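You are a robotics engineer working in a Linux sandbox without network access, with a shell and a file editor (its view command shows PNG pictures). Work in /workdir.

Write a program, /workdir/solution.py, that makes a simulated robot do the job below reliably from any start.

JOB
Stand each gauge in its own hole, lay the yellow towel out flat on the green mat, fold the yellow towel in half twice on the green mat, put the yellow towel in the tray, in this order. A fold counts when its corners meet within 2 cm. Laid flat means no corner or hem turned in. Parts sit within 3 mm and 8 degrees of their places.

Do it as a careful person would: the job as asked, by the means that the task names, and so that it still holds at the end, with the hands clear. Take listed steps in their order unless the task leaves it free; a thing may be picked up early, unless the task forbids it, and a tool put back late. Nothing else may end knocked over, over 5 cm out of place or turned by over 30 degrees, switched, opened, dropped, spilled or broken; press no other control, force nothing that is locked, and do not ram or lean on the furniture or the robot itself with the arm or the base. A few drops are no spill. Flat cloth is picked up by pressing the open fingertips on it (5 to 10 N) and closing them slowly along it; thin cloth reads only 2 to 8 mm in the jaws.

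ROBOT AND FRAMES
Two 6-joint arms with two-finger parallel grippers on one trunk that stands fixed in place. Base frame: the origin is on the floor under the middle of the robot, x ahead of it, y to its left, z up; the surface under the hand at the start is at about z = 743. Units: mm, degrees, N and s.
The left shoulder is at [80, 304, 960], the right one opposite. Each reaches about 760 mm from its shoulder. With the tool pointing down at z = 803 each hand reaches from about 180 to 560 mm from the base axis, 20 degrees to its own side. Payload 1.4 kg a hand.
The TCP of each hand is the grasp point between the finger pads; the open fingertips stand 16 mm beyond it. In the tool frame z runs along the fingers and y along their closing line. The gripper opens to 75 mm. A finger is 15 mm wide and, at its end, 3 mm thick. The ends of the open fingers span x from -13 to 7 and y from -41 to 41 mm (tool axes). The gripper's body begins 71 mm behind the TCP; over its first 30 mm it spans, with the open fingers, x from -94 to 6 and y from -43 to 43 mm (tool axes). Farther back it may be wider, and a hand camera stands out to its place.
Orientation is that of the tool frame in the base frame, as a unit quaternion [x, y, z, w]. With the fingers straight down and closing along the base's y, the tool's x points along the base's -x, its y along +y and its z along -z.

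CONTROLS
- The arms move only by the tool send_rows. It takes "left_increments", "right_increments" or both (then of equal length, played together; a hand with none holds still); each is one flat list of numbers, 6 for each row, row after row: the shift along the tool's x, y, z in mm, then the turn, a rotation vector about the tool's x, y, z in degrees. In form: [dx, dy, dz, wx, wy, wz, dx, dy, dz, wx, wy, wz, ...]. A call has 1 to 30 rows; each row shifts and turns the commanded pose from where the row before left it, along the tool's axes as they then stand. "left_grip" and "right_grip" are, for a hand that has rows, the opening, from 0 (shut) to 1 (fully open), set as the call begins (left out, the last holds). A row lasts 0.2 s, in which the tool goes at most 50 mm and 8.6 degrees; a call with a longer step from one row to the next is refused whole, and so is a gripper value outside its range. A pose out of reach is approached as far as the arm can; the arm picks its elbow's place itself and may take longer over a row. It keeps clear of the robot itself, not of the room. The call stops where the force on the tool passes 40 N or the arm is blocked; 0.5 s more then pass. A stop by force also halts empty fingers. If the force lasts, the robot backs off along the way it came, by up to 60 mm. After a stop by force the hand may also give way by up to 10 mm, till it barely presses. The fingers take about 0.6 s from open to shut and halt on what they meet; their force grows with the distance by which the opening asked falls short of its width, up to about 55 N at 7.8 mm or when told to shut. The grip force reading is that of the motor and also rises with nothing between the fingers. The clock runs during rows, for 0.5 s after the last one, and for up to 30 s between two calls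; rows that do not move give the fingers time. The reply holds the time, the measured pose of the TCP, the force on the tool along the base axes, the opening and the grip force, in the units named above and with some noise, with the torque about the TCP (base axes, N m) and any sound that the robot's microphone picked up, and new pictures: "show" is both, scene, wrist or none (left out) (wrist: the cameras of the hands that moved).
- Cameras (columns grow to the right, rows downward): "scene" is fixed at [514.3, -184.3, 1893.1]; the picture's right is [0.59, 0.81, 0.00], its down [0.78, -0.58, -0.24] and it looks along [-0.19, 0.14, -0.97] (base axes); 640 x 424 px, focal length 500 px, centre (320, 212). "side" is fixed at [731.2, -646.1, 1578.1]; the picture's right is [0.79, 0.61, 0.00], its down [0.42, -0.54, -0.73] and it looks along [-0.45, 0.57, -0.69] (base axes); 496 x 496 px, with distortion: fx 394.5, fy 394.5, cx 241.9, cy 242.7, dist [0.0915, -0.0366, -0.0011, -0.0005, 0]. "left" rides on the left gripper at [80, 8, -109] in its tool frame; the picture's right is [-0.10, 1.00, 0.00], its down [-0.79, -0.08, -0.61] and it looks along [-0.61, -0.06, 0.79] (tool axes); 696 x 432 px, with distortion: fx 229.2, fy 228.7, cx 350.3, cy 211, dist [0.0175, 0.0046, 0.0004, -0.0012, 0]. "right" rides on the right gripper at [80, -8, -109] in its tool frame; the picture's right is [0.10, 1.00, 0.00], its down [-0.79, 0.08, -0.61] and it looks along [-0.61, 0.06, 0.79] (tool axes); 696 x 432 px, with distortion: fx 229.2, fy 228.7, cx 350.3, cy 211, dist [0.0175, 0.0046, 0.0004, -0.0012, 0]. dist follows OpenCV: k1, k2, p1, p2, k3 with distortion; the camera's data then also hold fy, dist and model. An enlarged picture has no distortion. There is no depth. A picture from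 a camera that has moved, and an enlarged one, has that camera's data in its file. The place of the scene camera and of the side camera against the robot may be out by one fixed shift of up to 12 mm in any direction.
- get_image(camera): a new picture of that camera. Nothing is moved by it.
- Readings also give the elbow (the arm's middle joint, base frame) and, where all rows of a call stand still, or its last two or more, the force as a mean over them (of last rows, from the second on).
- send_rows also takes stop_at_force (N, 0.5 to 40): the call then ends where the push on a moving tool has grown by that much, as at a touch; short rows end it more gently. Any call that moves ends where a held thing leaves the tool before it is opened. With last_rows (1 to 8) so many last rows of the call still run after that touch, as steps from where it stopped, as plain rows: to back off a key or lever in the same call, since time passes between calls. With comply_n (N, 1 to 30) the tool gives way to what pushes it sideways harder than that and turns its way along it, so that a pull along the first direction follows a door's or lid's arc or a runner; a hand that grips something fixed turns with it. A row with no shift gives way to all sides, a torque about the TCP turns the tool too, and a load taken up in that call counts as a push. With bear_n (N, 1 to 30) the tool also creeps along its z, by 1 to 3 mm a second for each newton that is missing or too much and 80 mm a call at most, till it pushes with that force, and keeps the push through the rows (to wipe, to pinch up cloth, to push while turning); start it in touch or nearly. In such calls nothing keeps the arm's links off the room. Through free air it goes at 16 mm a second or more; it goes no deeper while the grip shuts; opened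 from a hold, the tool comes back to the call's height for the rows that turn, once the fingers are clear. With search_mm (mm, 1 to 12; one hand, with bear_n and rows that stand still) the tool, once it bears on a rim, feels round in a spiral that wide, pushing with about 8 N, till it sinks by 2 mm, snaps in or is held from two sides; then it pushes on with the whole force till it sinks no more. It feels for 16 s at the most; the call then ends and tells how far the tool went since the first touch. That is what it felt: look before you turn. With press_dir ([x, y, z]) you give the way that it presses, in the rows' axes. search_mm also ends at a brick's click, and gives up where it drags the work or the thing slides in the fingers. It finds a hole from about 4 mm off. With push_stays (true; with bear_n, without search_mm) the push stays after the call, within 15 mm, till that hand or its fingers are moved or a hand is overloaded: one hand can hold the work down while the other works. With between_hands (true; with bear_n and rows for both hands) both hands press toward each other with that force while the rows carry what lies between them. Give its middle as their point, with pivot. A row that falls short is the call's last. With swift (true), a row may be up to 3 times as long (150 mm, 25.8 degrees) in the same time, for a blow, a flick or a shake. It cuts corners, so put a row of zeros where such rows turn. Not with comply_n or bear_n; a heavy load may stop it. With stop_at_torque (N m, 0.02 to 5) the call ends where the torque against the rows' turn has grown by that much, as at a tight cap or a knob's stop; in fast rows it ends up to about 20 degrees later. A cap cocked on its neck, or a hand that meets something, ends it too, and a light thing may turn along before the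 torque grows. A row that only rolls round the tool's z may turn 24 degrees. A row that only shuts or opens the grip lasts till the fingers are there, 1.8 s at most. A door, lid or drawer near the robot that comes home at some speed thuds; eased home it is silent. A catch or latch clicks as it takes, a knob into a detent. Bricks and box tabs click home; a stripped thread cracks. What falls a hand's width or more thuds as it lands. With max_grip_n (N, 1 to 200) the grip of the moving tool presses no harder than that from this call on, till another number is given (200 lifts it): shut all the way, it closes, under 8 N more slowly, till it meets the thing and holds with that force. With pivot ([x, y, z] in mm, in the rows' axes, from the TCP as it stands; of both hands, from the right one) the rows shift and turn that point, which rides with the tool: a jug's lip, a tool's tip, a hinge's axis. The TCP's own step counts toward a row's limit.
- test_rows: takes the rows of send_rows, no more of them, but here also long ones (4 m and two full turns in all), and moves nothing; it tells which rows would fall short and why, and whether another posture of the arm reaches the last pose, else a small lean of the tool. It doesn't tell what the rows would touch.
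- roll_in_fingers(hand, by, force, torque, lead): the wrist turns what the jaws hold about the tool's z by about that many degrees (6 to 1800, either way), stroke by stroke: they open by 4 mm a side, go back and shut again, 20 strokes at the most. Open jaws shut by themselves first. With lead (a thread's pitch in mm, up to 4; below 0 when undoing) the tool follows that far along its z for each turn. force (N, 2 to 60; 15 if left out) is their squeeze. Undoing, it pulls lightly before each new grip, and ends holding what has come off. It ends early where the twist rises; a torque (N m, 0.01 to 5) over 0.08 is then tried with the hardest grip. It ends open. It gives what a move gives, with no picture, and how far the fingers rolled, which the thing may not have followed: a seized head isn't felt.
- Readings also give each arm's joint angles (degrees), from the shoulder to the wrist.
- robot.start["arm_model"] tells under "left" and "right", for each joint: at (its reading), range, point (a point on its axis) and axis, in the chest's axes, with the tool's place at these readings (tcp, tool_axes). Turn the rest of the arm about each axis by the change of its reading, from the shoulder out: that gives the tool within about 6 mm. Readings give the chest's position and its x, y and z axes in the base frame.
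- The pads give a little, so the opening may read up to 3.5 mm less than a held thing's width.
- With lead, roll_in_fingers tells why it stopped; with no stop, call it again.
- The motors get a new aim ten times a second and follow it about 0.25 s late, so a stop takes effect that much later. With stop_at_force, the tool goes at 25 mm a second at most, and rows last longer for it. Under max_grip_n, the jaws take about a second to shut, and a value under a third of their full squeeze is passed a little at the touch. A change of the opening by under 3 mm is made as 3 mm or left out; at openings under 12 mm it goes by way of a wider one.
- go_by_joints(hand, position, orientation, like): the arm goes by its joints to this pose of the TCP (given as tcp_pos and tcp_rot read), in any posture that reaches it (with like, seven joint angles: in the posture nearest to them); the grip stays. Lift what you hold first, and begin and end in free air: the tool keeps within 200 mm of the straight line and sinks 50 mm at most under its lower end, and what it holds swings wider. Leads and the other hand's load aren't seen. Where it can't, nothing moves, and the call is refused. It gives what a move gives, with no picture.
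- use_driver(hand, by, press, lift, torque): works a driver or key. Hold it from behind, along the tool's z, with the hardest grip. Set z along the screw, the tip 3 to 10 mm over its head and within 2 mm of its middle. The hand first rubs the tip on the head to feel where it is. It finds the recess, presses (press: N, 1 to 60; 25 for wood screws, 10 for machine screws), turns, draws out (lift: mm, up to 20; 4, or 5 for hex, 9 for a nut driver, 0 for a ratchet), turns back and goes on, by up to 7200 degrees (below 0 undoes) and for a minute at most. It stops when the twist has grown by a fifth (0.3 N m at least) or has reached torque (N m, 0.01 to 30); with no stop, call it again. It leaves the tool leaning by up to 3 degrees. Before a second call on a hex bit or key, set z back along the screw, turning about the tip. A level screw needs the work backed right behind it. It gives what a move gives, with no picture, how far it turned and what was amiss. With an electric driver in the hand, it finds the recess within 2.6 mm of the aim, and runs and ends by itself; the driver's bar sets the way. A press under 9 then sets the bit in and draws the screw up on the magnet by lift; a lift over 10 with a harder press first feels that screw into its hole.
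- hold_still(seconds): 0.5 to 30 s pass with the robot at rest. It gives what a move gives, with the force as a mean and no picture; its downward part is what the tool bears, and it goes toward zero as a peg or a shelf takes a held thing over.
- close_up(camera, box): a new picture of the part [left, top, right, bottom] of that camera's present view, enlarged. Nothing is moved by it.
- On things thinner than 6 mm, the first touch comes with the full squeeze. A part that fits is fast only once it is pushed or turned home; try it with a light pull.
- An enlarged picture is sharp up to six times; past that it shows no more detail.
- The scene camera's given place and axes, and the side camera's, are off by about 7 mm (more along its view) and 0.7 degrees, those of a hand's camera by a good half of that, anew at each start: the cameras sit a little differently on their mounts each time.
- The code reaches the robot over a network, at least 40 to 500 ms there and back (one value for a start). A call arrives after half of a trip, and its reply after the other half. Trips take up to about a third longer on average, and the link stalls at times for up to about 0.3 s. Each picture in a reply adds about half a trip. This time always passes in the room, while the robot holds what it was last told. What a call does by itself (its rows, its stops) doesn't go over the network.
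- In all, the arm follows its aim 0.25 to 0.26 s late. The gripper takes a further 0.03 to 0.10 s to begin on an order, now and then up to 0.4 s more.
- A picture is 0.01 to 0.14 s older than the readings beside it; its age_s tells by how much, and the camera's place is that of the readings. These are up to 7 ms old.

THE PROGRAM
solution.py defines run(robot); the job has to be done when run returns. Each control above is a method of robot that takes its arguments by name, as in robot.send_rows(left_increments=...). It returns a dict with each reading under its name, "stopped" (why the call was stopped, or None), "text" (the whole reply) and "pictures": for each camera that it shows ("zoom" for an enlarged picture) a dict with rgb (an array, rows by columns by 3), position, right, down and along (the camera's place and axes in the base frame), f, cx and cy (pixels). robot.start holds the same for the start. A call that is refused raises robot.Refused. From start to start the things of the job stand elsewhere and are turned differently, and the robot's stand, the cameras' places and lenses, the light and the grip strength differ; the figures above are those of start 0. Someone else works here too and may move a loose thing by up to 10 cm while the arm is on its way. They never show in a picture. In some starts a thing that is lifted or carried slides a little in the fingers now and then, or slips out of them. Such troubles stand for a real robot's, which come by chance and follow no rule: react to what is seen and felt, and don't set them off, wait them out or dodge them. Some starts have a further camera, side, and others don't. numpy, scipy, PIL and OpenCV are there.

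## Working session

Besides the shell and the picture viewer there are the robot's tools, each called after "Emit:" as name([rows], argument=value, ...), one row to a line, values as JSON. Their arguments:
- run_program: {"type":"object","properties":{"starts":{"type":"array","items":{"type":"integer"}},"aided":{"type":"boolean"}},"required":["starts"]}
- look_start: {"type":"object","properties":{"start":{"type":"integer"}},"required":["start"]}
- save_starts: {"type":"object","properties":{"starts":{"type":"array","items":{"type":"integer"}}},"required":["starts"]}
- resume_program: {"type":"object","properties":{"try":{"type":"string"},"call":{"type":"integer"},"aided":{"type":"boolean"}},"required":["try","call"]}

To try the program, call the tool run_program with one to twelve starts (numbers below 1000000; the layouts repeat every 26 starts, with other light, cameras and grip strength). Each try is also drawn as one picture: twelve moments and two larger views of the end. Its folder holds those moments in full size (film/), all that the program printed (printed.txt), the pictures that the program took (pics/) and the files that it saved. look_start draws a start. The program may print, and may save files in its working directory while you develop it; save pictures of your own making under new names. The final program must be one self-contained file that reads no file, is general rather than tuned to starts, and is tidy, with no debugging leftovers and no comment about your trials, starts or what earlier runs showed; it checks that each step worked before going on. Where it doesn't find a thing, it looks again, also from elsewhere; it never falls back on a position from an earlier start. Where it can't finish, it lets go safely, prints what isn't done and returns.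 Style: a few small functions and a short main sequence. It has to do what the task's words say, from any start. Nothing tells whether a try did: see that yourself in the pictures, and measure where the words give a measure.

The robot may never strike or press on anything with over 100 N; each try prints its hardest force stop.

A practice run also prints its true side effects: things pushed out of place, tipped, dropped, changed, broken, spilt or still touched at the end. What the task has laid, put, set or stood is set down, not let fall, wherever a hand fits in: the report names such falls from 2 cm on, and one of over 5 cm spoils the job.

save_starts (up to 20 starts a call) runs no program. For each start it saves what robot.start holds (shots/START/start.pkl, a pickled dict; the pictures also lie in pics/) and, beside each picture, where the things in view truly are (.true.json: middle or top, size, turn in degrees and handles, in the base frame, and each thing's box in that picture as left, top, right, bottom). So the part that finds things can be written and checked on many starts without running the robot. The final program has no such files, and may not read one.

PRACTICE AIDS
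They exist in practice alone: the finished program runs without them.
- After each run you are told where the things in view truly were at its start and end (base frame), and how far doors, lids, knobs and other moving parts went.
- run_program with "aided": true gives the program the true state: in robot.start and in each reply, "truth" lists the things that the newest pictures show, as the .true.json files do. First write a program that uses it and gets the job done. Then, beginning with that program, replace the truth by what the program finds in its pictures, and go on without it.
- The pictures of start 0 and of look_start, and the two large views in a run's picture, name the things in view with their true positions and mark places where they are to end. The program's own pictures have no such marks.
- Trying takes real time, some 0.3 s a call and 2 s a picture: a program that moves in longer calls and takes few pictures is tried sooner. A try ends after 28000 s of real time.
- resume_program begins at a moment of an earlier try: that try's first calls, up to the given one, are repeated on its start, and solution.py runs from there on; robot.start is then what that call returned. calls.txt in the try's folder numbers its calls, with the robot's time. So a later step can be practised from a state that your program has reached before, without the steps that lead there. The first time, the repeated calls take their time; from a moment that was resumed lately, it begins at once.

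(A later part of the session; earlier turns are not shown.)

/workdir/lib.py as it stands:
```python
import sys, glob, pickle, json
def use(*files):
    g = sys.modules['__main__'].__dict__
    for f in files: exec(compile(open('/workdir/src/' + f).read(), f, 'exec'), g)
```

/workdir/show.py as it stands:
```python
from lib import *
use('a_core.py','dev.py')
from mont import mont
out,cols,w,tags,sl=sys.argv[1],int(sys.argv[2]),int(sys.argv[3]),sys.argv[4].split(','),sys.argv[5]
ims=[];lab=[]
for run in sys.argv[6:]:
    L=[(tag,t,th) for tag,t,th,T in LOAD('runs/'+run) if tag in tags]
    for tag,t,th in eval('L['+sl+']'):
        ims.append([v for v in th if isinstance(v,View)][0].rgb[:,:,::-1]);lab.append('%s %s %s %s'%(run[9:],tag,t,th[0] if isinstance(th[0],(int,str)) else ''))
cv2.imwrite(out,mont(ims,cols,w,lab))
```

Emit:
run_program(starts=[1,2,3,5,7,9,11,12], aided=true)

```text
start 1: the program ran to its end; ended at 191 s after 131 calls; force stops 0; side effects: pg is still touched; picture: runs/021_start1/film.png
truly, at the start (base frame, mm): oak block middle [567.0, 305.0, 755.0], turned -156.0 degrees; sixteen millimetre gauge middle [442.0, 327.0, 771.0], turned 140.0 degrees; twenty millimetre gauge middle [265.0, 307.0, 771.0], turned -77.0 degrees; twenty-four millimetre gauge middle [373.0, 345.0, 771.0], turned -66.0 degrees; twenty-eight millimetre gauge middle [537.0, 422.0, 771.0], turned 25.0 degrees; thirty-two millimetre gauge middle [388.0, 421.0, 771.0], turned -86.0 degrees; thirty-six millimetre gauge middle [250.0, 229.0, 771.0], turned 156.0 degrees; forty millimetre gauge middle [322.0, 278.0, 771.0], turned -43.0 degrees; yellow towel middle [374.0, -144.0, 764.0], its own corners [[379.0, -191.0, 744.0], [462.0,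 -206.0, 772.0], [487.0, -156.0, 744.0], [315.0, -13.0, 744.0]], 28% lying open; green mat top [505.0, -50.0, 743.0], turned -90.0 degrees; tray top [420.0, -435.0, 744.0], turned -90.0 degrees
truly, at the end (base frame, mm): oak block middle [566.0, 306.0, 755.0], turned -156.0 degrees; sixteen millimetre gauge middle [442.0, 327.0, 771.0], turned 140.0 degrees; twenty millimetre gauge middle [533.0, 319.0, 815.0], turned -7.0 degrees; twenty-four millimetre gauge middle [572.0, 334.0, 783.0], turned -71.0 degrees; twenty-eight millimetre gauge middle [610.0, 351.0, 783.0], turned 15.0 degrees; thirty-two millimetre gauge middle [388.0, 421.0, 771.0], turned -86.0 degrees; thirty-six millimetre gauge middle [574.0, 282.0, 783.0], turned -117.0 degrees; forty millimetre gauge middle [621.0, 303.0, 783.0], turned 11.0 degrees; yellow towel middle [374.0, -144.0, 764.0], its own corners [[379.0, -191.0, 744.0], [462.0, -206.0, 772.0], [487.0, -156.0, 744.0], [315.0, -13.0, 744.0]], 28% lying open; green mat top [505.0, -50.0, 743.0], turned -90.0 degrees; tray top [420.0, -435.0, 744.0], turned -90.0 degrees; tray middle [420.0, -435.0, 755.0], turned -90.0 degrees
[17 22s] calib [505.9 -50.2  -0.1] 0.69 5 5
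[130 191s] TROUBLE the block is no longer where it was seen
[131 191s] FAILED the block is no longer where it was seen
real 347 cpu 10

start 2: the program ran to its end; ended at 135 s after 98 calls; force stops 0; side effects: pg is still touched; picture: runs/021_start2/film.png
truly, at the start (base frame, mm): oak block middle [581.0, 369.0, 755.0], turned -156.0 degrees; sixteen millimetre gauge middle [350.0, 355.0, 771.0], turned 38.0 degrees; twenty millimetre gauge middle [329.0, 451.0, 771.0], turned -106.0 degrees; twenty-four millimetre gauge middle [220.0, 215.0, 771.0], turned -139.0 degrees; twenty-eight millimetre gauge middle [395.0, 324.0, 771.0], turned 86.0 degrees; thirty-two millimetre gauge middle [464.0, 227.0, 771.0], turned -171.0 degrees; thirty-six millimetre gauge middle [335.0, 245.0, 771.0], turned -96.0 degrees; forty millimetre gauge middle [241.0, 318.0, 771.0], turned -150.0 degrees; yellow towel middle [306.0, -195.0, 762.0], its own corners [[308.0, -246.0, 744.0], [375.0, -261.0, 777.0], [420.0, -151.0, 744.0], [208.0, -70.0, 744.0]], 33% lying open; green mat top [455.0, -100.0, 743.0], turned -90.0 degrees; tray top [370.0, -485.0, 744.0], turned -90.0 degrees
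truly, at the end (base frame, mm): oak block middle [581.0, 369.0, 755.0], turned -156.0 degrees; sixteen millimetre gauge middle [350.0, 355.0, 771.0], turned 38.0 degrees; twenty millimetre gauge middle [329.0, 451.0, 771.0], turned -106.0 degrees; twenty-four millimetre gauge middle [220.0, 215.0, 771.0], turned -139.0 degrees; twenty-eight millimetre gauge middle [395.0, 324.0, 771.0], turned 86.0 degrees; thirty-two millimetre gauge middle [464.0, 227.0, 771.0], turned -171.0 degrees; thirty-six millimetre gauge middle [335.0, 245.0, 771.0], turned -96.0 degrees; forty millimetre gauge middle [629.0, 366.0, 816.0], turned 141.0 degrees; yellow towel middle [306.0, -195.0, 762.0], its own corners [[308.0, -246.0, 744.0], [375.0, -261.0, 777.0], [420.0, -151.0, 744.0], [208.0, -70.0, 744.0]], 33% lying open; green mat top [455.0, -100.0, 743.0], turned -90.0 degrees; tray top [370.0, -485.0, 744.0], turned -90.0 degrees; tray middle [370.0, -485.0, 755.0], turned -90.0 degrees
[17 20s] calib [455.7 -99.8   0.1] 0.89 4 4
[97 135s] TROUBLE gauge 40 would not go into its hole
[98 135s] FAILED gauge 40 would not go into its hole
real 251 cpu 8

start 3: the program ran to its end; ended at 205 s after 146 calls; force stops 0; side effects: none; picture: runs/021_start3/film.png
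truly, at the start (base frame, mm): oak block middle [616.0, 358.0, 755.0], turned 92.0 degrees; sixteen millimetre gauge middle [417.0, 350.0, 771.0], turned -143.0 degrees; twenty millimetre gauge middle [561.0, 243.0, 771.0], turned -93.0 degrees; twenty-four millimetre gauge middle [347.0, 432.0, 771.0], turned 70.0 degrees; twenty-eight millimetre gauge middle [328.0, 344.0, 771.0], turned -174.0 degrees; thirty-two millimetre gauge middle [521.0, 384.0, 771.0], turned 3.0 degrees; thirty-six millimetre gauge middle [467.0, 312.0, 771.0], turned 82.0 degrees; forty millimetre gauge middle [436.0, 418.0, 771.0], turned -166.0 degrees; yellow towel middle [382.0, -214.0, 761.0], its own corners [[383.0, -276.0, 744.0], [398.0, -371.0, 772.0], [406.0, -157.0, 744.0], [267.0, -136.0, 741.0]], 29% lying open; green mat top [555.0, -50.0, 743.0], turned -90.0 degrees; tray top [470.0, -435.0, 744.0], turned -90.0 degrees; tray middle [470.0, -435.0, 755.0], turned -90.0 degrees
truly, at the end (base frame, mm): oak block middle [616.0, 358.0, 755.0], turned 92.0 degrees; sixteen millimetre gauge middle [417.0, 350.0, 771.0], turned -143.0 degrees; twenty millimetre gauge middle [561.0, 243.0, 771.0], turned -93.0 degrees; twenty-four millimetre gauge middle [347.0, 432.0, 771.0], turned 70.0 degrees; twenty-eight millimetre gauge middle [328.0, 344.0, 771.0], turned -174.0 degrees; thirty-two millimetre gauge middle [521.0, 384.0, 771.0], turned 3.0 degrees; thirty-six millimetre gauge middle [467.0, 312.0, 771.0], turned 82.0 degrees; forty millimetre gauge middle [436.0, 418.0, 771.0], turned -166.0 degrees; yellow towel middle [382.0, -214.0, 761.0], its own corners [[383.0, -276.0, 744.0], [398.0, -371.0, 772.0], [406.0, -157.0, 744.0], [267.0, -136.0, 741.0]], 29%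 lying open; green mat top [555.0, -50.0, 743.0], turned -90.0 degrees; tray top [470.0, -435.0, 744.0], turned -90.0 degrees; tray middle [470.0, -435.0, 755.0], turned -90.0 degrees
[17 26s] calib [556.3 -50.    0.3] 0.73 5 5
[38 57s] TROUBLE gauge 16 is not between the fingers
[59 86s] TROUBLE gauge 16 is not between the fingers
[80 115s] TROUBLE gauge 16 is not between the fingers
[101 143s] TROUBLE gauge 16 is not between the fingers
[122 172s] TROUBLE gauge 16 is not between the fingers
[143 201s] TROUBLE gauge 16 is not between the fingers
[146 205s] FAILED not all the gauges stand in their holes
real 339 cpu 17

start 5: the program ran to its end; ended at 243 s after 151 calls; force stops 0; side effects: pg is still touched; pg does not stay where it was left; picture: runs/021_start5/film.png
truly, at the start (base frame, mm): oak block middle [611.0, 345.0, 755.0], turned 42.0 degrees; sixteen millimetre gauge middle [448.0, 433.0, 771.0], turned -42.0 degrees; twenty millimetre gauge middle [328.0, 221.0, 771.0], turned 70.0 degrees; twenty-four millimetre gauge middle [300.0, 270.0, 771.0], turned -142.0 degrees; twenty-eight millimetre gauge middle [396.0, 407.0, 771.0], turned -97.0 degrees; thirty-two millimetre gauge middle [401.0, 265.0, 771.0], turned -100.0 degrees; thirty-six millimetre gauge middle [371.0, 339.0, 771.0], turned 86.0 degrees; forty millimetre gauge middle [374.0, 499.0, 771.0], turned -69.0 degrees; yellow towel middle [331.0, -192.0, 763.0], its own corners [[317.0, -240.0, 744.0], [427.0, -219.0, 773.0], [438.0, -172.0, 744.0], [235.0, -97.0, 743.0]], 27% lying open; green mat top [505.0, -50.0, 743.0], turned -90.0 degrees; tray top [420.0, -435.0, 744.0], turned -90.0 degrees; tray middle [420.0, -435.0, 755.0], turned -90.0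 degrees
truly, at the end (base frame, mm): oak block middle [611.0, 345.0, 755.0], turned 42.0 degrees; sixteen millimetre gauge middle [672.0, 367.0, 783.0], turned -54.0 degrees; twenty millimetre gauge middle [644.0, 342.0, 783.0], turned 69.0 degrees; twenty-four millimetre gauge middle [615.0, 316.0, 783.0], turned -54.0 degrees; twenty-eight millimetre gauge middle [578.0, 288.0, 811.0], turned -107.0 degrees; thirty-two millimetre gauge middle [631.0, 397.0, 783.0], turned -84.0 degrees; thirty-six millimetre gauge middle [596.0, 365.0, 783.0], turned 86.0 degrees; forty millimetre gauge middle [374.0, 499.0, 771.0], turned -69.0 degrees; yellow towel middle [331.0, -192.0, 763.0], its own corners [[317.0, -240.0, 744.0], [427.0, -219.0, 773.0], [438.0, -172.0, 744.0], [235.0, -97.0, 743.0]], 27% lying open; green mat top [505.0, -50.0, 743.0], turned -90.0 degrees; tray top [420.0, -435.0, 744.0], turned -90.0 degrees; tray middle [420.0, -435.0, 755.0], turned -90.0 degrees
[17 24s] calib [506.3 -50.2   0.1] 0.71 5 5
[150 242s] TROUBLE the block is no longer where it was seen
[151 242s] FAILED the block is no longer where it was seen
real 398 cpu 11

start 7: the program ran to its end; ended at 399 s after 283 calls; force stops 0; side effects: none; picture: runs/021_start7/film.png
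truly, at the start (base frame, mm): oak block middle [613.0, 405.0, 755.0], turned 13.0 degrees; sixteen millimetre gauge middle [356.0, 399.0, 771.0], turned 4.0 degrees; twenty millimetre gauge middle [457.0, 529.0, 771.0], turned -146.0 degrees; twenty-four millimetre gauge middle [474.0, 462.0, 771.0], turned 29.0 degrees; twenty-eight millimetre gauge middle [400.0, 371.0, 771.0], turned 151.0 degrees; thirty-two millimetre gauge middle [360.0, 500.0, 771.0], turned -91.0 degrees; thirty-six millimetre gauge middle [525.0, 589.0, 771.0], turned 156.0 degrees; forty millimetre gauge middle [330.0, 564.0, 771.0], turned -46.0 degrees; yellow towel middle [376.0, -97.0, 762.0], its own corners [[378.0, -144.0, 744.0], [473.0, -140.0, 744.0], [461.0, -54.0, 744.0], [324.0, 23.0, 744.0]], 31% lying open; green mat top [555.0, 50.0, 743.0], turned -90.0 degrees; tray top [470.0, -335.0, 744.0], turned -90.0 degrees
truly, at the end (base frame, mm): oak block middle [613.0, 405.0, 755.0], turned 13.0 degrees; sixteen millimetre gauge middle [677.0, 395.0, 783.0], turned 35.0 degrees; twenty millimetre gauge middle [426.0, 521.0, 750.0], turned -62.0 degrees; twenty-four millimetre gauge middle [602.0, 377.0, 783.0], turned 16.0 degrees; twenty-eight millimetre gauge middle [562.0, 368.0, 783.0], turned 147.0 degrees; thirty-two millimetre gauge middle [656.0, 441.0, 783.0], turned -112.0 degrees; thirty-six millimetre gauge middle [609.0, 430.0, 783.0], turned 137.0 degrees; forty millimetre gauge middle [560.0, 417.0, 783.0], turned -86.0 degrees; yellow towel middle [376.0, -97.0, 762.0], its own corners [[378.0, -144.0, 744.0], [473.0, -140.0, 744.0], [461.0, -54.0, 744.0], [324.0, 23.0, 744.0]], 31% lying open; green mat top [555.0, 50.0, 743.0], turned -90.0 degrees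; tray top [470.0, -335.0, 744.0], turned -90.0 degrees; tray middle [470.0, -335.0, 755.0], turned -90.0 degrees
[17 23s] calib [557.   49.6  -0.1] 0.73 5 5
[86 127s] STOPPED stopped in row 4 (left hand): the held thing left the tool; the commanded pose is now the measured one
[86 127s] TROUBLE stopped in row 4 (left hand): the held thing left the tool; the commanded pose is now the measured one
[171 247s] STOPPED stopped in row 4 (left hand): the held thing left the tool; the commanded pose is now the measured one
[171 247s] TROUBLE stopped in row 4 (left hand): the held thing left the tool; the commanded pose is now the measured one
[283 398s] FAILED not all the gauges were found
real 677 cpu 23

start 9: the program ran to its end; ended at 387 s after 216 calls; force stops 0; side effects: pg is still touched; picture: runs/021_start9/film.png
truly, at the start (base frame, mm): oak block middle [623.0, 356.0, 755.0], turned 174.0 degrees; sixteen millimetre gauge middle [505.0, 402.0, 771.0], turned -143.0 degrees; twenty millimetre gauge middle [260.0, 389.0, 771.0], turned 98.0 degrees; twenty-four millimetre gauge middle [387.0, 244.0, 771.0], turned -121.0 degrees; twenty-eight millimetre gauge middle [447.0, 334.0, 771.0], turned 179.0 degrees; thirty-two millimetre gauge middle [266.0, 295.0, 771.0], turned -159.0 degrees; thirty-six millimetre gauge middle [344.0, 436.0, 771.0], turned -134.0 degrees; forty millimetre gauge middle [528.0, 252.0, 771.0], turned 72.0 degrees; yellow towel middle [338.0, -208.0, 766.0], its own corners [[337.0, -263.0, 744.0], [457.0, -216.0, 744.0], [428.0, -170.0, 744.0], [237.0, -149.0, 743.0]], 25% lying open; green mat top [505.0, -50.0, 743.0], turned -90.0 degrees; tray top [420.0, -435.0, 744.0], turned -90.0 degrees
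truly, at the end (base frame, mm): oak block middle [623.0, 356.0, 755.0], turned 174.0 degrees; sixteen millimetre gauge middle [567.0, 385.0, 783.0], turned -147.0 degrees; twenty millimetre gauge middle [604.0, 382.0, 783.0], turned 141.0 degrees; twenty-four millimetre gauge middle [642.0, 378.0, 783.0], turned -73.0 degrees; twenty-eight millimetre gauge middle [683.0, 374.0, 783.0], turned -180.0 degrees; thirty-two millimetre gauge middle [561.0, 336.0, 808.0], turned -93.0 degrees; thirty-six millimetre gauge middle [617.0, 331.0, 783.0], turned -136.0 degrees; forty millimetre gauge middle [668.0, 325.0, 783.0], turned 90.0 degrees; yellow towel middle [338.0, -208.0, 766.0], its own corners [[337.0, -263.0, 744.0], [457.0, -216.0, 744.0], [428.0, -170.0, 744.0], [237.0, -149.0, 743.0]], 25% lying open; green mat top [505.0, -50.0, 743.0], turned -90.0 degrees; tray top [420.0, -435.0, 744.0], turned -90.0 degrees; tray middle [420.0, -435.0, 755.0], turned -90.0 degrees
[17 27s] calib [507.1 -48.2   0.4] 0.7 3 5
[215 386s] TROUBLE the block is no longer where it was seen
[216 386s] FAILED the block is no longer where it was seen
real 650 cpu 15

start 11: the program ran to its end; ended at 515 s after 307 calls; force stops 0; side effects: none; picture: runs/021_start11/film.png
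truly, at the start (base frame, mm): oak block middle [524.0, 312.0, 755.0], turned -88.0 degrees; sixteen millimetre gauge middle [284.0, 328.0, 771.0], turned -32.0 degrees; twenty millimetre gauge middle [440.0, 390.0, 771.0], turned 6.0 degrees; twenty-four millimetre gauge middle [329.0, 330.0, 771.0], turned 0.0 degrees; twenty-eight millimetre gauge middle [270.0, 435.0, 771.0], turned -152.0 degrees; thirty-two millimetre gauge middle [649.0, 260.0, 771.0], turned 96.0 degrees; thirty-six millimetre gauge middle [583.0, 442.0, 771.0], turned -82.0 degrees; forty millimetre gauge middle [353.0, 250.0, 771.0], turned 29.0 degrees; yellow towel middle [303.0, -206.0, 764.0], its own corners [[284.0, -252.0, 744.0], [342.0, -322.0, 784.0], [300.0, -280.0, 792.0], [248.0, -70.0, 744.0]], 23% lying open; green mat top [505.0, -50.0, 743.0], turned -90.0 degrees; tray top [420.0, -435.0, 744.0], turned -90.0 degrees
truly, at the end (base frame, mm): oak block middle [523.0, 312.0, 755.0], turned -88.0 degrees; sixteen millimetre gauge middle [501.0, 252.0, 783.0], turned -85.0 degrees; twenty millimetre gauge middle [499.0, 289.0, 783.0], turned -79.0 degrees; twenty-four millimetre gauge middle [329.0, 330.0, 771.0], turned 0.0 degrees; twenty-eight millimetre gauge middle [497.0, 369.0, 783.0], turned 151.0 degrees; thirty-two millimetre gauge middle [550.0, 263.0, 783.0], turned 96.0 degrees; thirty-six millimetre gauge middle [548.0, 311.0, 783.0], turned -97.0 degrees; forty millimetre gauge middle [546.0, 361.0, 783.0], turned 46.0 degrees; yellow towel middle [303.0, -206.0, 764.0], its own corners [[284.0, -252.0, 744.0], [342.0, -322.0, 784.0], [300.0, -280.0, 792.0], [248.0, -70.0, 744.0]], 23% lying open; green mat top [505.0, -50.0, 743.0], turned -90.0 degrees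; tray top [420.0, -435.0, 744.0], turned -90.0 degrees; tray middle [420.0, -435.0, 755.0], turned -90.0 degrees
[17 26s] calib [508.  -50.3   0.5] 0.71 5 5
[227 421s] TROUBLE the fingers missed gauge 24
[253 453s] TROUBLE gauge 24 is not between the fingers
[291 501s] TROUBLE gauge 24 is not between the fingers
[307 515s] STOPPED stopped in row 5 (left hand): the arm was blocked (arm near the robot's body); the commanded pose is now the measured one
[307 515s] FAILED stopped in row 5 (left hand): the arm was blocked (arm near the robot's body); the commanded pose is now the measured one
real 863 cpu 24

start 12: the program ran to its end; ended at 265 s after 181 calls; force stops 0; side effects: pg is still touched; picture: runs/021_start12/film.png
truly, at the start (base frame, mm): oak block middle [630.0, 251.0, 755.0], turned 26.0 degrees; sixteen millimetre gauge middle [374.0, 349.0, 771.0], turned -33.0 degrees; twenty millimetre gauge middle [452.0, 225.0, 771.0], turned 160.0 degrees; twenty-four millimetre gauge middle [309.0, 231.0, 771.0], turned -170.0 degrees; twenty-eight millimetre gauge middle [315.0, 293.0, 771.0], turned 52.0 degrees; thirty-two millimetre gauge middle [614.0, 417.0, 771.0], turned 157.0 degrees; thirty-six millimetre gauge middle [436.0, 389.0, 771.0], turned 73.0 degrees; forty millimetre gauge middle [428.0, 306.0, 771.0], turned 161.0 degrees; yellow towel middle [393.0, -248.0, 763.0], its own corners [[365.0, -280.0, 744.0], [418.0, -367.0, 769.0], [447.0, -268.0, 744.0], [372.0, -128.0, 744.0]], 25% lying open; green mat top [555.0, -100.0, 743.0], turned -90.0 degrees; tray top [470.0, -485.0, 744.0], turned -90.0 degrees
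truly, at the end (base frame, mm): oak block middle [630.0, 251.0, 755.0], turned 27.0 degrees; sixteen millimetre gauge middle [694.0, 255.0, 783.0], turned -17.0 degrees; twenty millimetre gauge middle [661.0, 239.0, 783.0], turned -145.0 degrees; twenty-four millimetre gauge middle [626.0, 222.0, 783.0], turned -84.0 degrees; twenty-eight millimetre gauge middle [589.0, 204.0, 783.0], turned 103.0 degrees; thirty-two millimetre gauge middle [663.0, 295.0, 783.0], turned 145.0 degrees; thirty-six millimetre gauge middle [620.0, 274.0, 783.0], turned 56.0 degrees; forty millimetre gauge middle [566.0, 253.0, 819.0], turned 154.0 degrees; yellow towel middle [393.0, -248.0, 763.0], its own corners [[365.0, -280.0, 744.0], [418.0, -367.0, 769.0], [447.0, -268.0, 744.0], [372.0, -128.0, 744.0]], 25% lying open; green mat top [555.0, -100.0, 743.0], turned -90.0 degrees; tray top [470.0, -485.0, 744.0], turned -90.0 degrees; tray middle [470.0, -485.0, 755.0], turned -90.0 degrees
[17 20s] calib [ 556.  -100.5    0.2] 0.85 5 5
[180 264s] TROUBLE the block is no longer where it was seen
[181 264s] FAILED the block is no longer where it was seen
real 464 cpu 13
```

```bash
cd /workdir; grep -h RESULT runs/021_*/out.txt | awk '{printf "%s:%s/%s ", $4,$6,$8} END{print ""}'; for s in 1 2; do echo == $s; tail -9 runs/021_start$s/out.txt | cut -c1-170; done; echo; grep -A4 GAUGE runs/021_start3/out.txt | head -5; grep -B3 TROUBLE runs/021_start7/out.txt | cut -c1-200;  grep -B3 TROUBLE runs/021_start11/out.txt | cut -c1-200 | head -9
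python3 show.py v/a.png 3 400 both -1: 021_start1 021_start5 021_start9 021_start12 021_start2 021_start11
```

```text
40:18.74/18.0 28:18.91/18.0 36:16.93/18.0 24:17.27/18.0 32:20.52/18.0 40:18.35/18.0 36:18.96/18.0 16:1.44/0.0 16:3.39/0.0 16:14.5/13.0 28:1.69/-1.0 28:13.86/11.0 20:20.74/18.0 16:18.34/18.0 32:18.37/18.0 20:16.48/18.0 24:-0.14/0.0 24:14.37/16.0 36:20.74/18.0 28:18.49/18.0 40:5.46/0.0 40:5.76/0.0 40:4.41/0.0 40:3.99/1.0 16:16.86/18.0 20:18.55/18.0 32:20.19/18.0 24:17.34/18.0 36:19.05/18.0 16:14.98/18.0 32:17.9/18.0 36:17.6/17.0 24:18.16/18.0 40:18.29/18.0 28:17.49/18.0 28:18.52/18.0 40:18.52/18.0 24:17.48/18.0 36:19.76/18.0 20:10.54/9.0 20:0.55/0.0 20:17.95/18.0 16:18.76/18.0 
== 1
[116 172s] GAUGE 20 worth 10.25 tilt 30.0
[118 176s] over 0.95 err [-0.8  2.5  0.2] tilt 0 0.91
[120 178s]  around 0.96 err [-0.5 -0.5 -1.3] tilt 0 off [-1.8 -3.1 -2.4]
[122 180s]  around 0.96 err [-0.5 -1.4 -1.4] tilt 0 off [ 0.1 -1.7  0.3]
[123 182s]  width 13.9
[126 186s]   both 0.65 0.86 foot [-0.5  0.9 52.8] lean [ 0.3 -0.1] true [-1.3  1.1 53. ] tilt 1 moved [-0.5  0.5  0.6]
[128 189s]   both 0.3 0.51 foot [-9.2 -2.8 14. ] lean [10.4 -0.3] true [-11.8  -0.6  20.5] tilt 11 moved [-0.4  0.2 -2.7]
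[130 191s]   both 0.28 0.82 foot [-5.9 -2.6 10.9] lean [10.7  0.6] true [-8.9 -0.2 14.5] tilt 11 moved [-0.5  0.2  0.4]
[130 191s] TROUBLE the block is no longer where it was seen 13.9 {'name': 'twenty millimetre gauge', 'centre': [533.0, 319.0, 815.0], 'size': [20.0, 20.0, 62.0], 'yaw': -
== 2
[79 104s]   both 0.64 0.84 foot [-16.6  -1.   16.4] lean [ 8.  -0.1] true [-26.5   0.   21.3] tilt 12 moved [ 1.  -0.6 -0.4]
[81 105s]   both 0.66 0.81 foot [-11.6  -0.8   5.7] lean [ 7.8 -0.3] true [-21.3   0.5  10.3] tilt 12 moved [ 1.  -0.6 -0.4]
[84 115s] RESULT 40 depth 4.41 true 0.0 looks 1
[87 118s]   both 0.68 0.8 foot [-15.8  -0.9  16.9] lean [ 8.2 -0.2] true [-26.5   1.1  22.3] tilt 13 moved [ 1.2 -0.5 -0.4]
[89 120s]   both 0.64 0.82 foot [-17.2  -0.1   1.4] lean [ 8.4 -0.4] true [-27.6   1.2   6.3] tilt 13 moved [ 1.1 -0.9 -0.3]
[91 122s]   both 0.64 0.8 foot [-17.1   0.3   1.4] lean [ 8.4 -0.5] true [-27.6   1.3   6.3] tilt 13 moved [ 1.1 -1.  -0.3]
[93 124s]   both 0.65 0.85 foot [-9.1  1.6  8.6] lean [ 7.1 -0.8] true [-19.7   2.6  13.2] tilt 12 moved [ 1.1 -0.9 -0.3]
[96 134s] RESULT 40 depth 3.99 true 1.0 looks 3
[97 135s] TROUBLE gauge 40 would not go into its hole 12.7 {'name': 'forty millimetre gauge', 'centre': [629.0, 366.0, 815.0], 'size': [40.0, 40.0, 62.0], 'yaw': 141.0, '

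[34 47s] GAUGE 16 worth 9.75 tilt 50.0
[36 54s] over 0.94 err [ 0.4  2.7 -0.3] tilt 0 0.86
[38 57s]  around 0.11 err [-3.5  3.8 -0.8] tilt 0 off [-3.7  0.9 -2. ]
[38 57s] TROUBLE gauge 16 is not between the fingers 42.0 {'name': 'sixteen millimetre gauge', 'centre': [417.0, 350.0, 771.0], 'size': [16.0, 16.0, 62.0], 'yaw': -143.0, 'tilt': 0, 'foot_top_z': [740.0, 802.0]}
[44 66s] block 1.0 [613.7 365.3 768.7] 92.27 err [-2.3  7.3 -1.3] 0.3
[82 121s]  around 0.85 err [2.3 2.6 1.5] tilt 0 off [6.8 2.7 3. ]
[84 123s]  around 0.84 err [ 5.3  3.7 -1.3] tilt 0 off [-0.4 -1.9 -5.5]
[85 125s]  width 12.7
[86 127s] TROUBLE stopped in row 4 (left hand): the held thing left the tool; the commanded pose is now the measured one 0.0 {'name': 'twenty millimetre gauge', 'centre': [426.0, 521.0, 750.0], 'size'
--
[167 240s] over 0.93 err [-3.6  3.9  2.2] tilt 0 0.91
[169 243s]  around 0.97 err [-3.5  2.5  1.1] tilt 0 off [-0.1 -1.4 -2.5]
[170 244s]  width 14.1
[171 247s] TROUBLE stopped in row 4 (left hand): the held thing left the tool; the commanded pose is now the measured one 0.0 {'name': 'forty millimetre gauge', 'centre': [329.0, 595.0, 771.0], 'size'
[224 416s]  around 0.92 err [ 0.9 -0.3  0.8] tilt 0 off [29.2  3.7 -5.9]
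[226 419s]  around 0.91 err [ 0.7 -0.5  0.6] tilt 0 off [31.5  3.9 -5.2]
[227 421s]  width 0.0
[227 421s] TROUBLE the fingers missed gauge 24 0.0 {'name': 'twenty-four millimetre gauge', 'centre': [329.0, 330.0, 771.0], 'size': [24.0, 24.0, 62.0], 'yaw': 0.0, 'tilt': 0, 'foot_top_z': [740.0, 80
--
[249 446s] GAUGE 24 worth 10.62 tilt 30.0
[251 451s] over 0.98 err [ 1.2 -0.7  0.6] tilt 0 0.91
[253 453s]  around 0.0 err [-2.8 -4.7 -3.4] tilt 0 off [57.  41.5 -8.4]
[253 453s] TROUBLE gauge 24 is not between the fingers 41.4 {'name': 'twenty-four millimetre gauge', 'centre': [329.0, 330.0, 771.0], 'size': [24.0, 24.0, 62.0], 'yaw': 0.0, 'tilt': 0, 'foot_top_z': [
```

View /workdir/v/a.png

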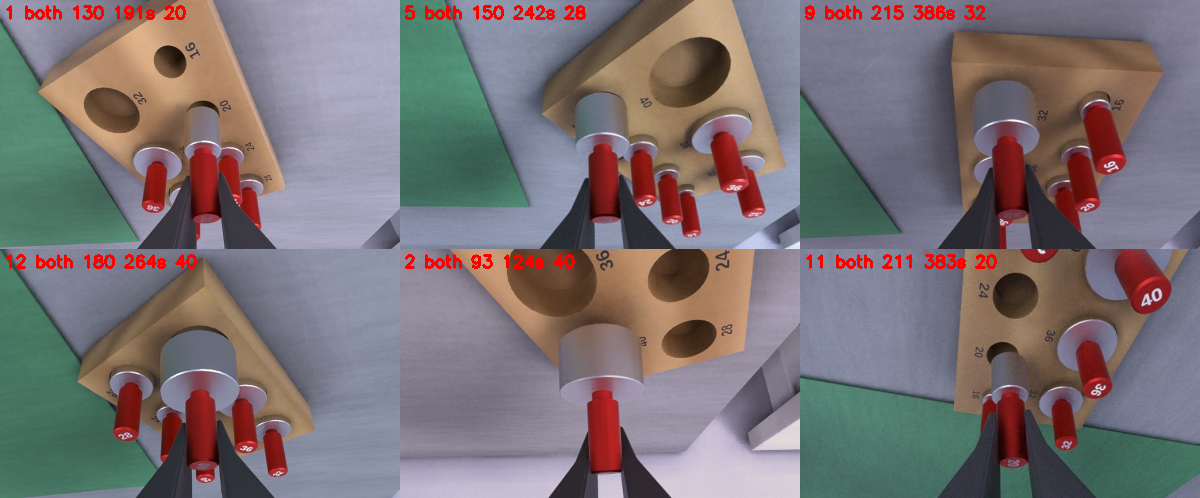

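```bash
cd /workdir; grep -A9 "GAUGE 40" runs/021_start2/out.txt | cut -c1-170; grep -A6 "GAUGE 20" runs/021_start7/out.txt | cut -c1-150;  grep -A6 "GAUGE 24" runs/021_start11/out.txt | cut -c1-150 | head -7; sed -n '216,224p' runs/021_start11/calls.txt | cut -c1-260
cat > t24.py <<'EOF'
from lib import *
use('a_core.py','c_plan.py','d_see.py','dev.py','y0.py')
M=pickle.load(open('runs/021_start11/moves.pkl','rb'))
for m in M[-32:-14]: print(m[0],len(m[1]),m[1][-1],m[2]-m[1][-1],m[4],m[5])
EOF
python3 t24.py
python3 show.py v/a.png 4 330 around :1 021_start3 021_start2;  python3 show.py v/b.png 4 330 around,trouble 2:6 021_start7; python3 mont.py v/c.png 1 1320 v/a.png v/b.png
```

```text
[37 42s] GAUGE 40 worth 4.91 tilt 40.0
[39 48s] over 0.97 err [-4.2  1.6 -0.4] tilt 0 0.9
[41 51s]  around 0.92 err [-3.7  3.9 -0.4] tilt 0 off [ 1.9  3.1 -0.9]
[43 53s]  around 0.82 err [-2.2  7.9 -2.1] tilt 0 off [ 2.5  3.8 -3. ]
[45 54s]  around 0.81 err [-1.9 10.6 -3.2] tilt 0 off [ 1.7  2.1 -1.7]
[47 56s]  around 0.81 err [-2.4  8.1 -2.4] tilt 0 off [-2.1 -1.9 -0.6]
[48 57s]  width 12.7
[51 62s]   both 0.8 0.73 foot [-19.2  -2.3  35.6] lean [ 2.9 -1.8] true [-27.   -0.8  39.1] tilt 3 moved [ 0.4 -0.1 -0.3]
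[53 64s]   both 0.64 0.76 foot [-21.   -1.2  10.1] lean [ 9.2 -0.6] true [-29.2   0.5  14.4] tilt 8 moved [ 0.5 -0.1 -0.1]
[55 66s]   both 0.67 0.72 foot [-15.    0.6   3.7] lean [ 8.5 -0.5] true [-23.6   1.8   8.3] tilt 8 moved [ 0.5 -0.1 -0.1]
[74 111s] GAUGE 20 worth 5.68 tilt 45.0
[76 114s] over 0.93 err [-0.6  3.8  1.2] tilt 0 0.87
[78 117s]  around 0.65 err [-4.2  2.3 -0.2] tilt 0 off [-5.7 -4.3 -3.7]
[80 119s]  around 0.67 err [-3.4  1.2  1.7] tilt 0 off [-2.6 -2.2 -0.3]
[82 121s]  around 0.85 err [2.3 2.6 1.5] tilt 0 off [6.8 2.7 3. ]
[84 123s]  around 0.84 err [ 5.3  3.7 -1.3] tilt 0 off [-0.4 -1.9 -5.5]
[85 125s]  width 12.7
[216 402s] GAUGE 24 worth 10.75 tilt 30.0
[218 406s] over 0.92 err [0.3 0.9 1.4] tilt 0 0.92
[220 410s]  around 0.99 err [ 0.8 -0.   0.6] tilt 0 off [ 19.1   1.6 -12.5]
[222 413s]  around 0.91 err [-0.3 -0.7  1.2] tilt 0 off [22.1  2.7 -8.5]
[224 416s]  around 0.92 err [ 0.9 -0.3  0.8] tilt 0 off [29.2  3.7 -5.9]
[226 419s]  around 0.91 err [ 0.7 -0.5  0.6] tilt 0 off [31.5  3.9 -5.2]
[227 421s]  width 0.0
216 401.8 s send_rows
217 406.3 s send_rows
218 406.6 s close_up
219 409.7 s send_rows
220 410.0 s close_up
221 412.6 s send_rows
222 412.9 s close_up
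223 415.8 s send_rows
224 416.1 s close_up
left 5 [ 12.9  28.1 118.6   7.6  -0.8  -0.1] [-0.1  0.4 -2.3  7.5  0.2 -0.2] [-16.2  -3.4  -0.2] [ 12.5  28.8 123.6   2.   -0.4  -1.1]
left 6 [ 13.   28.4 118.5   7.4  -0.8  -0.3] [-0.4 -0.5 -1.9  7.2  0.2 -0.1] [-14.5  -5.3   4.1] [ 12.8  25.3 123.7   1.8  -2.   -1.1]
left 13 [  4.2  39.7  75.1  61.4 -29.8 -74. ] [  0.2   8.  -13.5  11.8  -0.3   0.2] [ 3.8  1.1 -0.2] [  3.8  40.9  74.6  61.8 -31.2 -74.6]
left 7 [  0.5  44.   73.3  62.8 -14.7 -71.7] [ 0.2  4.4 -9.1  7.2 -0.3  0.4] [7.  0.1 6.5] [ -0.   39.4  78.3  57.1 -13.8 -70.5]
left 5 [  0.2  45.   73.9  61.2 -14.5 -71.4] [ 0.1  3.4 -8.6  7.2 -0.2 -0. ] [ 7.4  0.2 11.7] [ -0.4  40.   79.   55.3 -13.3 -71.7]
left 4 [  0.2  44.8  74.3  60.8 -14.6 -71.4] [-0.1  3.5 -8.2  6.8  0.1  0. ] [ 7.  -0.1  9.6] [ -0.5  39.6  79.6  54.8 -13.2 -71.9]
left 4 [  0.2  44.9  74.   61.  -14.5 -71.4] [-0.1  3.4 -9.   7.  -0.1 -0. ] [ 9.9 -0.6 12.8] [ -0.5  39.5  79.4  54.9 -13.9 -71.6]
left 4 [  0.2  44.9  74.1  61.  -14.7 -71.4] [-0.1  3.5 -8.8  7.2 -0.1  0.1] [ 7.9 -1.2 11.7] [ -0.3  39.3  79.6  54.7 -15.5 -71.4]
left 15 [  5.9  -6.7 140.5  20.5  -0.9  -0.4] [ 0.2  0.1 -5.5  7.5  0.3  0.5] [ 2.7  1.3 19.1] [  6.6 -11.4 146.1  14.1   0.    0.8]
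left 7 [  6.6   7.1 148.9  -1.7  -1.2  -1. ] [ 0.  -3.5 -2.4 11.4 -0.1  0.1] [-18.7  -2.4  13.4] [  7.1   7.5 154.7  -8.2  -2.5  -1.6]
left 6 [  6.4   7.3 148.9  -2.   -1.1  -0.8] [-0.2 -3.5 -1.6 11.1  0.  -0.2] [-23.8  -3.3  10.4] [  5.9   8.  155.1  -8.6  -0.6  -1.4]
left 7 [  6.2   7.  149.2  -1.8  -1.1  -0.6] [-0.  -3.1 -1.  11.   0.  -0. ] [-28.8  -3.2   6.9] [  6.2   7.9 155.7  -8.6  -0.4  -0. ]
left 7 [  6.3   7.3 148.9  -1.9  -1.1  -0.7] [-0.1 -3.5 -0.7 11.6 -0.   0.1] [-32.4  -4.    6.9] [  6.6   8.4 155.9  -8.8  -1.1  -0.9]
left 11 [ 13.5  18.8  71.5  94.   -0.8 -13.9] [-2.9  1.3  4.9 -7.8  0.4  5.4] [ 20.2 -14.3 -29.9] [ 14.1  20.2  71.   86.2  -0.2 -14.5]
left 5 [ 12.1  21.1  75.2  68.5  -5.  -11.7] [-1.5  1.1 10.  -5.2  1.   3.9] [-17.2 -13.4 -51.5] [ 13.2  22.   81.6  61.5  -6.3 -12.7]
left 9 [-6.6 11.3 91.6 70.1  9.  40.3] [-3.5  0.5  4.6  3.2 -1.8  5.7] [-34.7 -22.1 -20. ] [-7.2  6.3 97.8 70.3  9.9 41.3]
left 17 [ 28.4  22.4  76.9  77.  -13.6 -57.9] [-2.2 -1.   7.3 -1.6  1.9  4.7] [-19.4 -21.  -23.9] [ 29.4  23.6  76.3  76.9 -15.  -58.8]
left 11 [  6.5  -6.8 140.6  20.5  -0.9  -0.3] [-6.8 -3.9  6.   0.4  3.7  8.3] [-31.1 -27.3 -13.2] [  6.  -11.5 146.8  13.7   0.1   0.6]
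```

View /workdir/v/c.png

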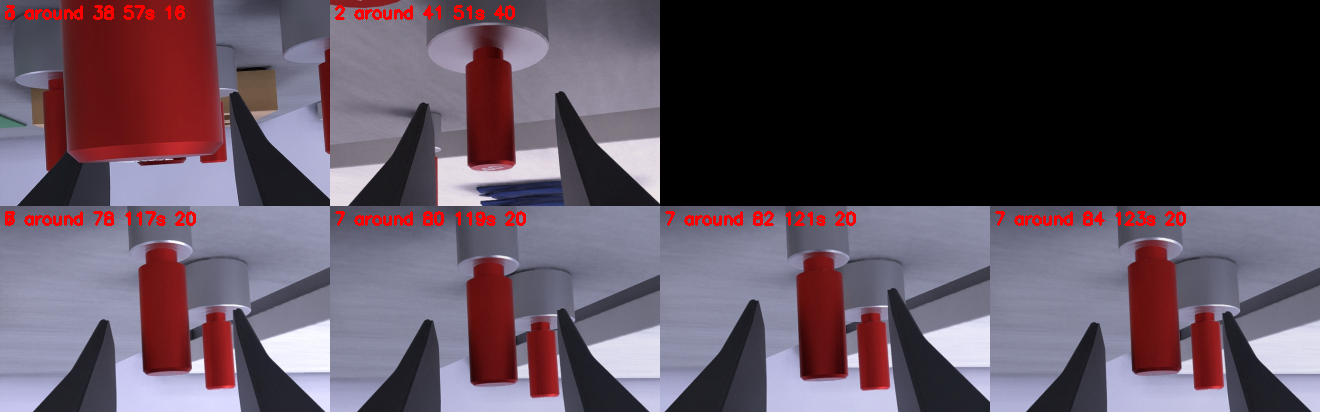

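```bash
cd /workdir; cat > t24.py <<'EOF'
from lib import *
use('a_core.py','c_plan.py','d_see.py','dev.py','y0.py')
for s in (1,2,3,5,7,9,11,12):
    M=[m for m in pickle.load(open('runs/021_start%d/moves.pkl'%s,'rb')) if m[0]=='left']
    print(s,' '.join('%.0f'%np.linalg.norm(m[4]) for m in M))
    if s==11:
        k=[i for i,m in enumerate(M) if np.linalg.norm(m[4])>7][0]
        for m in M[k-2:k+3]: print(len(m[1]),m[1][0],m[1][-1],m[2]-m[1][-1],m[4])
    print('   usual',M[-1][3].mean(0))
EOF
python3 t24.py; grep -E "GAUGE|RESULT" runs/021_start11/out.txt | head -14
```

```text
1 1 1 3 1 1 1 12 2 1 1 19 13 5 6 4 2 2 5 2 4 3 3 3 3 3 5 1 7 4 1 4 4 1 2 0 3 1 2 1 3 1 2
   usual [-0.   0.1 -0.3  0.   0.1  0.1]
2 1 1 2 2 1 8 1 1 1 2 1 1 1 0 3 18 13 6 7 7 7 8 7 2 4 7 2 5 9 9 1
   usual [ 0.1 -0.3 -0.7 -0.2 -0.1  0. ]
3 2 2 2 1 1 7 46 3 2 1 1 48 1 2 0 1 48 2 2 1 1 49 1 2 1 1 48 1 0 1 1 47 2 1 1 2
   usual [-0.1  0.   0.   0.1  0.1  0.2]
5 4 2 2 2 1 1 17 2 2 3 2 9 7 2 3 2 7 4 3 1 4 2 13 8 4 3 4 3 6 3 4 4 4 3 2 3 6 1 10 5 4 3 6 7 1 4 1 1
   usual [ 0.  -0.3 -0.2 -0.2  0.  -0.2]
7 1 2 1 2 1 3 44 2 2 1 1 7 5 3 2 2 14 8 4 4 6 6 3 4 4 3 5 43 2 2 10 2 46 4 1 10 1 1 2 1 14 8 3 2 3 1 4 5 5 2 2 2 2 46 1 2 12 1 43 2 2 12 1 2 3 0 12 7 8 1 2 3 0 4 3 1 2 46 2 2 14 1 45 2 1 12 1
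   usual [ 0.1 -0.3  0.2  0.1  0.   0.1]
9 3 2 2 2 2 6 24 2 1 1 1 3 14 11 5 4 5 4 4 3 4 2 19 13 6 5 6 6 10 7 3 2 8 3 1 7 6 4 3 2 12 6 4 4 2 3 3 8 3 4 1 3 2 6 4 1 4 2 1 6 8 2 3 2 1 3 1 5 7 1 4 3 4
   usual [-0.  -0.3 -0.2  0.2 -0.  -0.2]
11 2 3 3 2 1 8 32 1 2 2 3 1 1 10 8 2 2 3 5 1 12 6 4 3 3 1 10 5 5 3 17 17 15 13 12 5 2 13 9 8 8 4 14 10 11 11 3 13 9 10 11 29 26 26 25 25 13 3 7 15 6 15 14 15 17 16 4 10 14 12 16 14 19 23 26 30 33 39 56 46 37 43 77 92 94 112 99 99 94 96 134 218 312 356 248 378
8 [-22.7  27.4  80.4  71.2  -3.8 -68.5] [-37.3  20.9  86.6  72.5  -0.  -37.7] [ 0.1 -0.2 -0.   0.1  0.1 -0.3] [0.6 1.2 1.3]
12 [-35.7  19.   88.1  72.9   0.2 -30.9] [-21.5   7.   97.2  75.8   0.   31.5] [-0.2  0.  -0.3  0.1  0.1 -0. ] [ 0.1 -0.9  1. ]
15 [-15.2   7.   96.6  76.4  -0.   29.2] [62.4  5.7 93.7 79.9 -0.6  2.2] [-0.3 -1.9  0.1 -0.   0.   0.3] [ 0.5 -2.6  7.2]
9 [55.1  6.  90.7 81.9 -0.6  0.2] [ 13.5  18.8  71.5  94.   -0.8 -13.9] [ 0.2 -0.  -0.  -7.4 -0.4 -0.2] [30.2  7.2 -5.7]
5 [ 13.1  19.7  72.1  81.   -2.5 -13.2] [ 12.1  21.1  75.2  68.5  -5.  -11.7] [-0.2 -0.2  0.  -0.1  0.3  0. ] [ 0.1 -0.3  0.8]
   usual [ 1.2 -0.9  2.  -3.  -0.8 -1. ]
12 1 4 1 1 2 2 16 2 2 2 9 6 4 3 2 1 2 15 10 5 7 2 3 6 2 4 2 2 3 4 2 0 5 2 1 2 1 2 4 2 9 6 6 6 2 6 5 6 2 2 1 7 1 4 6 1 8 4
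   usual [-0.3 -0.2 -0.9  0.2  0.2  0.1]
[34 49s] GAUGE 32 worth 11.0 tilt 40.0
[53 85s] RESULT 32 depth 20.52 true 18.0 looks 1
[55 88s] GAUGE 40 worth 12.0 tilt 30.0
[74 123s] RESULT 40 depth 18.35 true 18.0 looks 1
[76 126s] GAUGE 36 worth 12.0 tilt 30.0
[95 160s] RESULT 36 depth 18.96 true 18.0 looks 2
[97 164s] GAUGE 16 worth 11.0 tilt 30.0
[124 212s] RESULT 16 depth 1.44 true 0.0 looks 3
[138 239s] RESULT 16 depth 3.39 true 0.0 looks 3
[153 268s] RESULT 16 depth 14.5 true 13.0 looks 3
[155 271s] GAUGE 28 worth 11.25 tilt 30.0
[177 320s] RESULT 28 depth 1.69 true -1.0 looks 1
[185 343s] RESULT 28 depth 13.86 true 11.0 looks 1
[187 346s] GAUGE 20 worth 10.25 tilt 30.0
```

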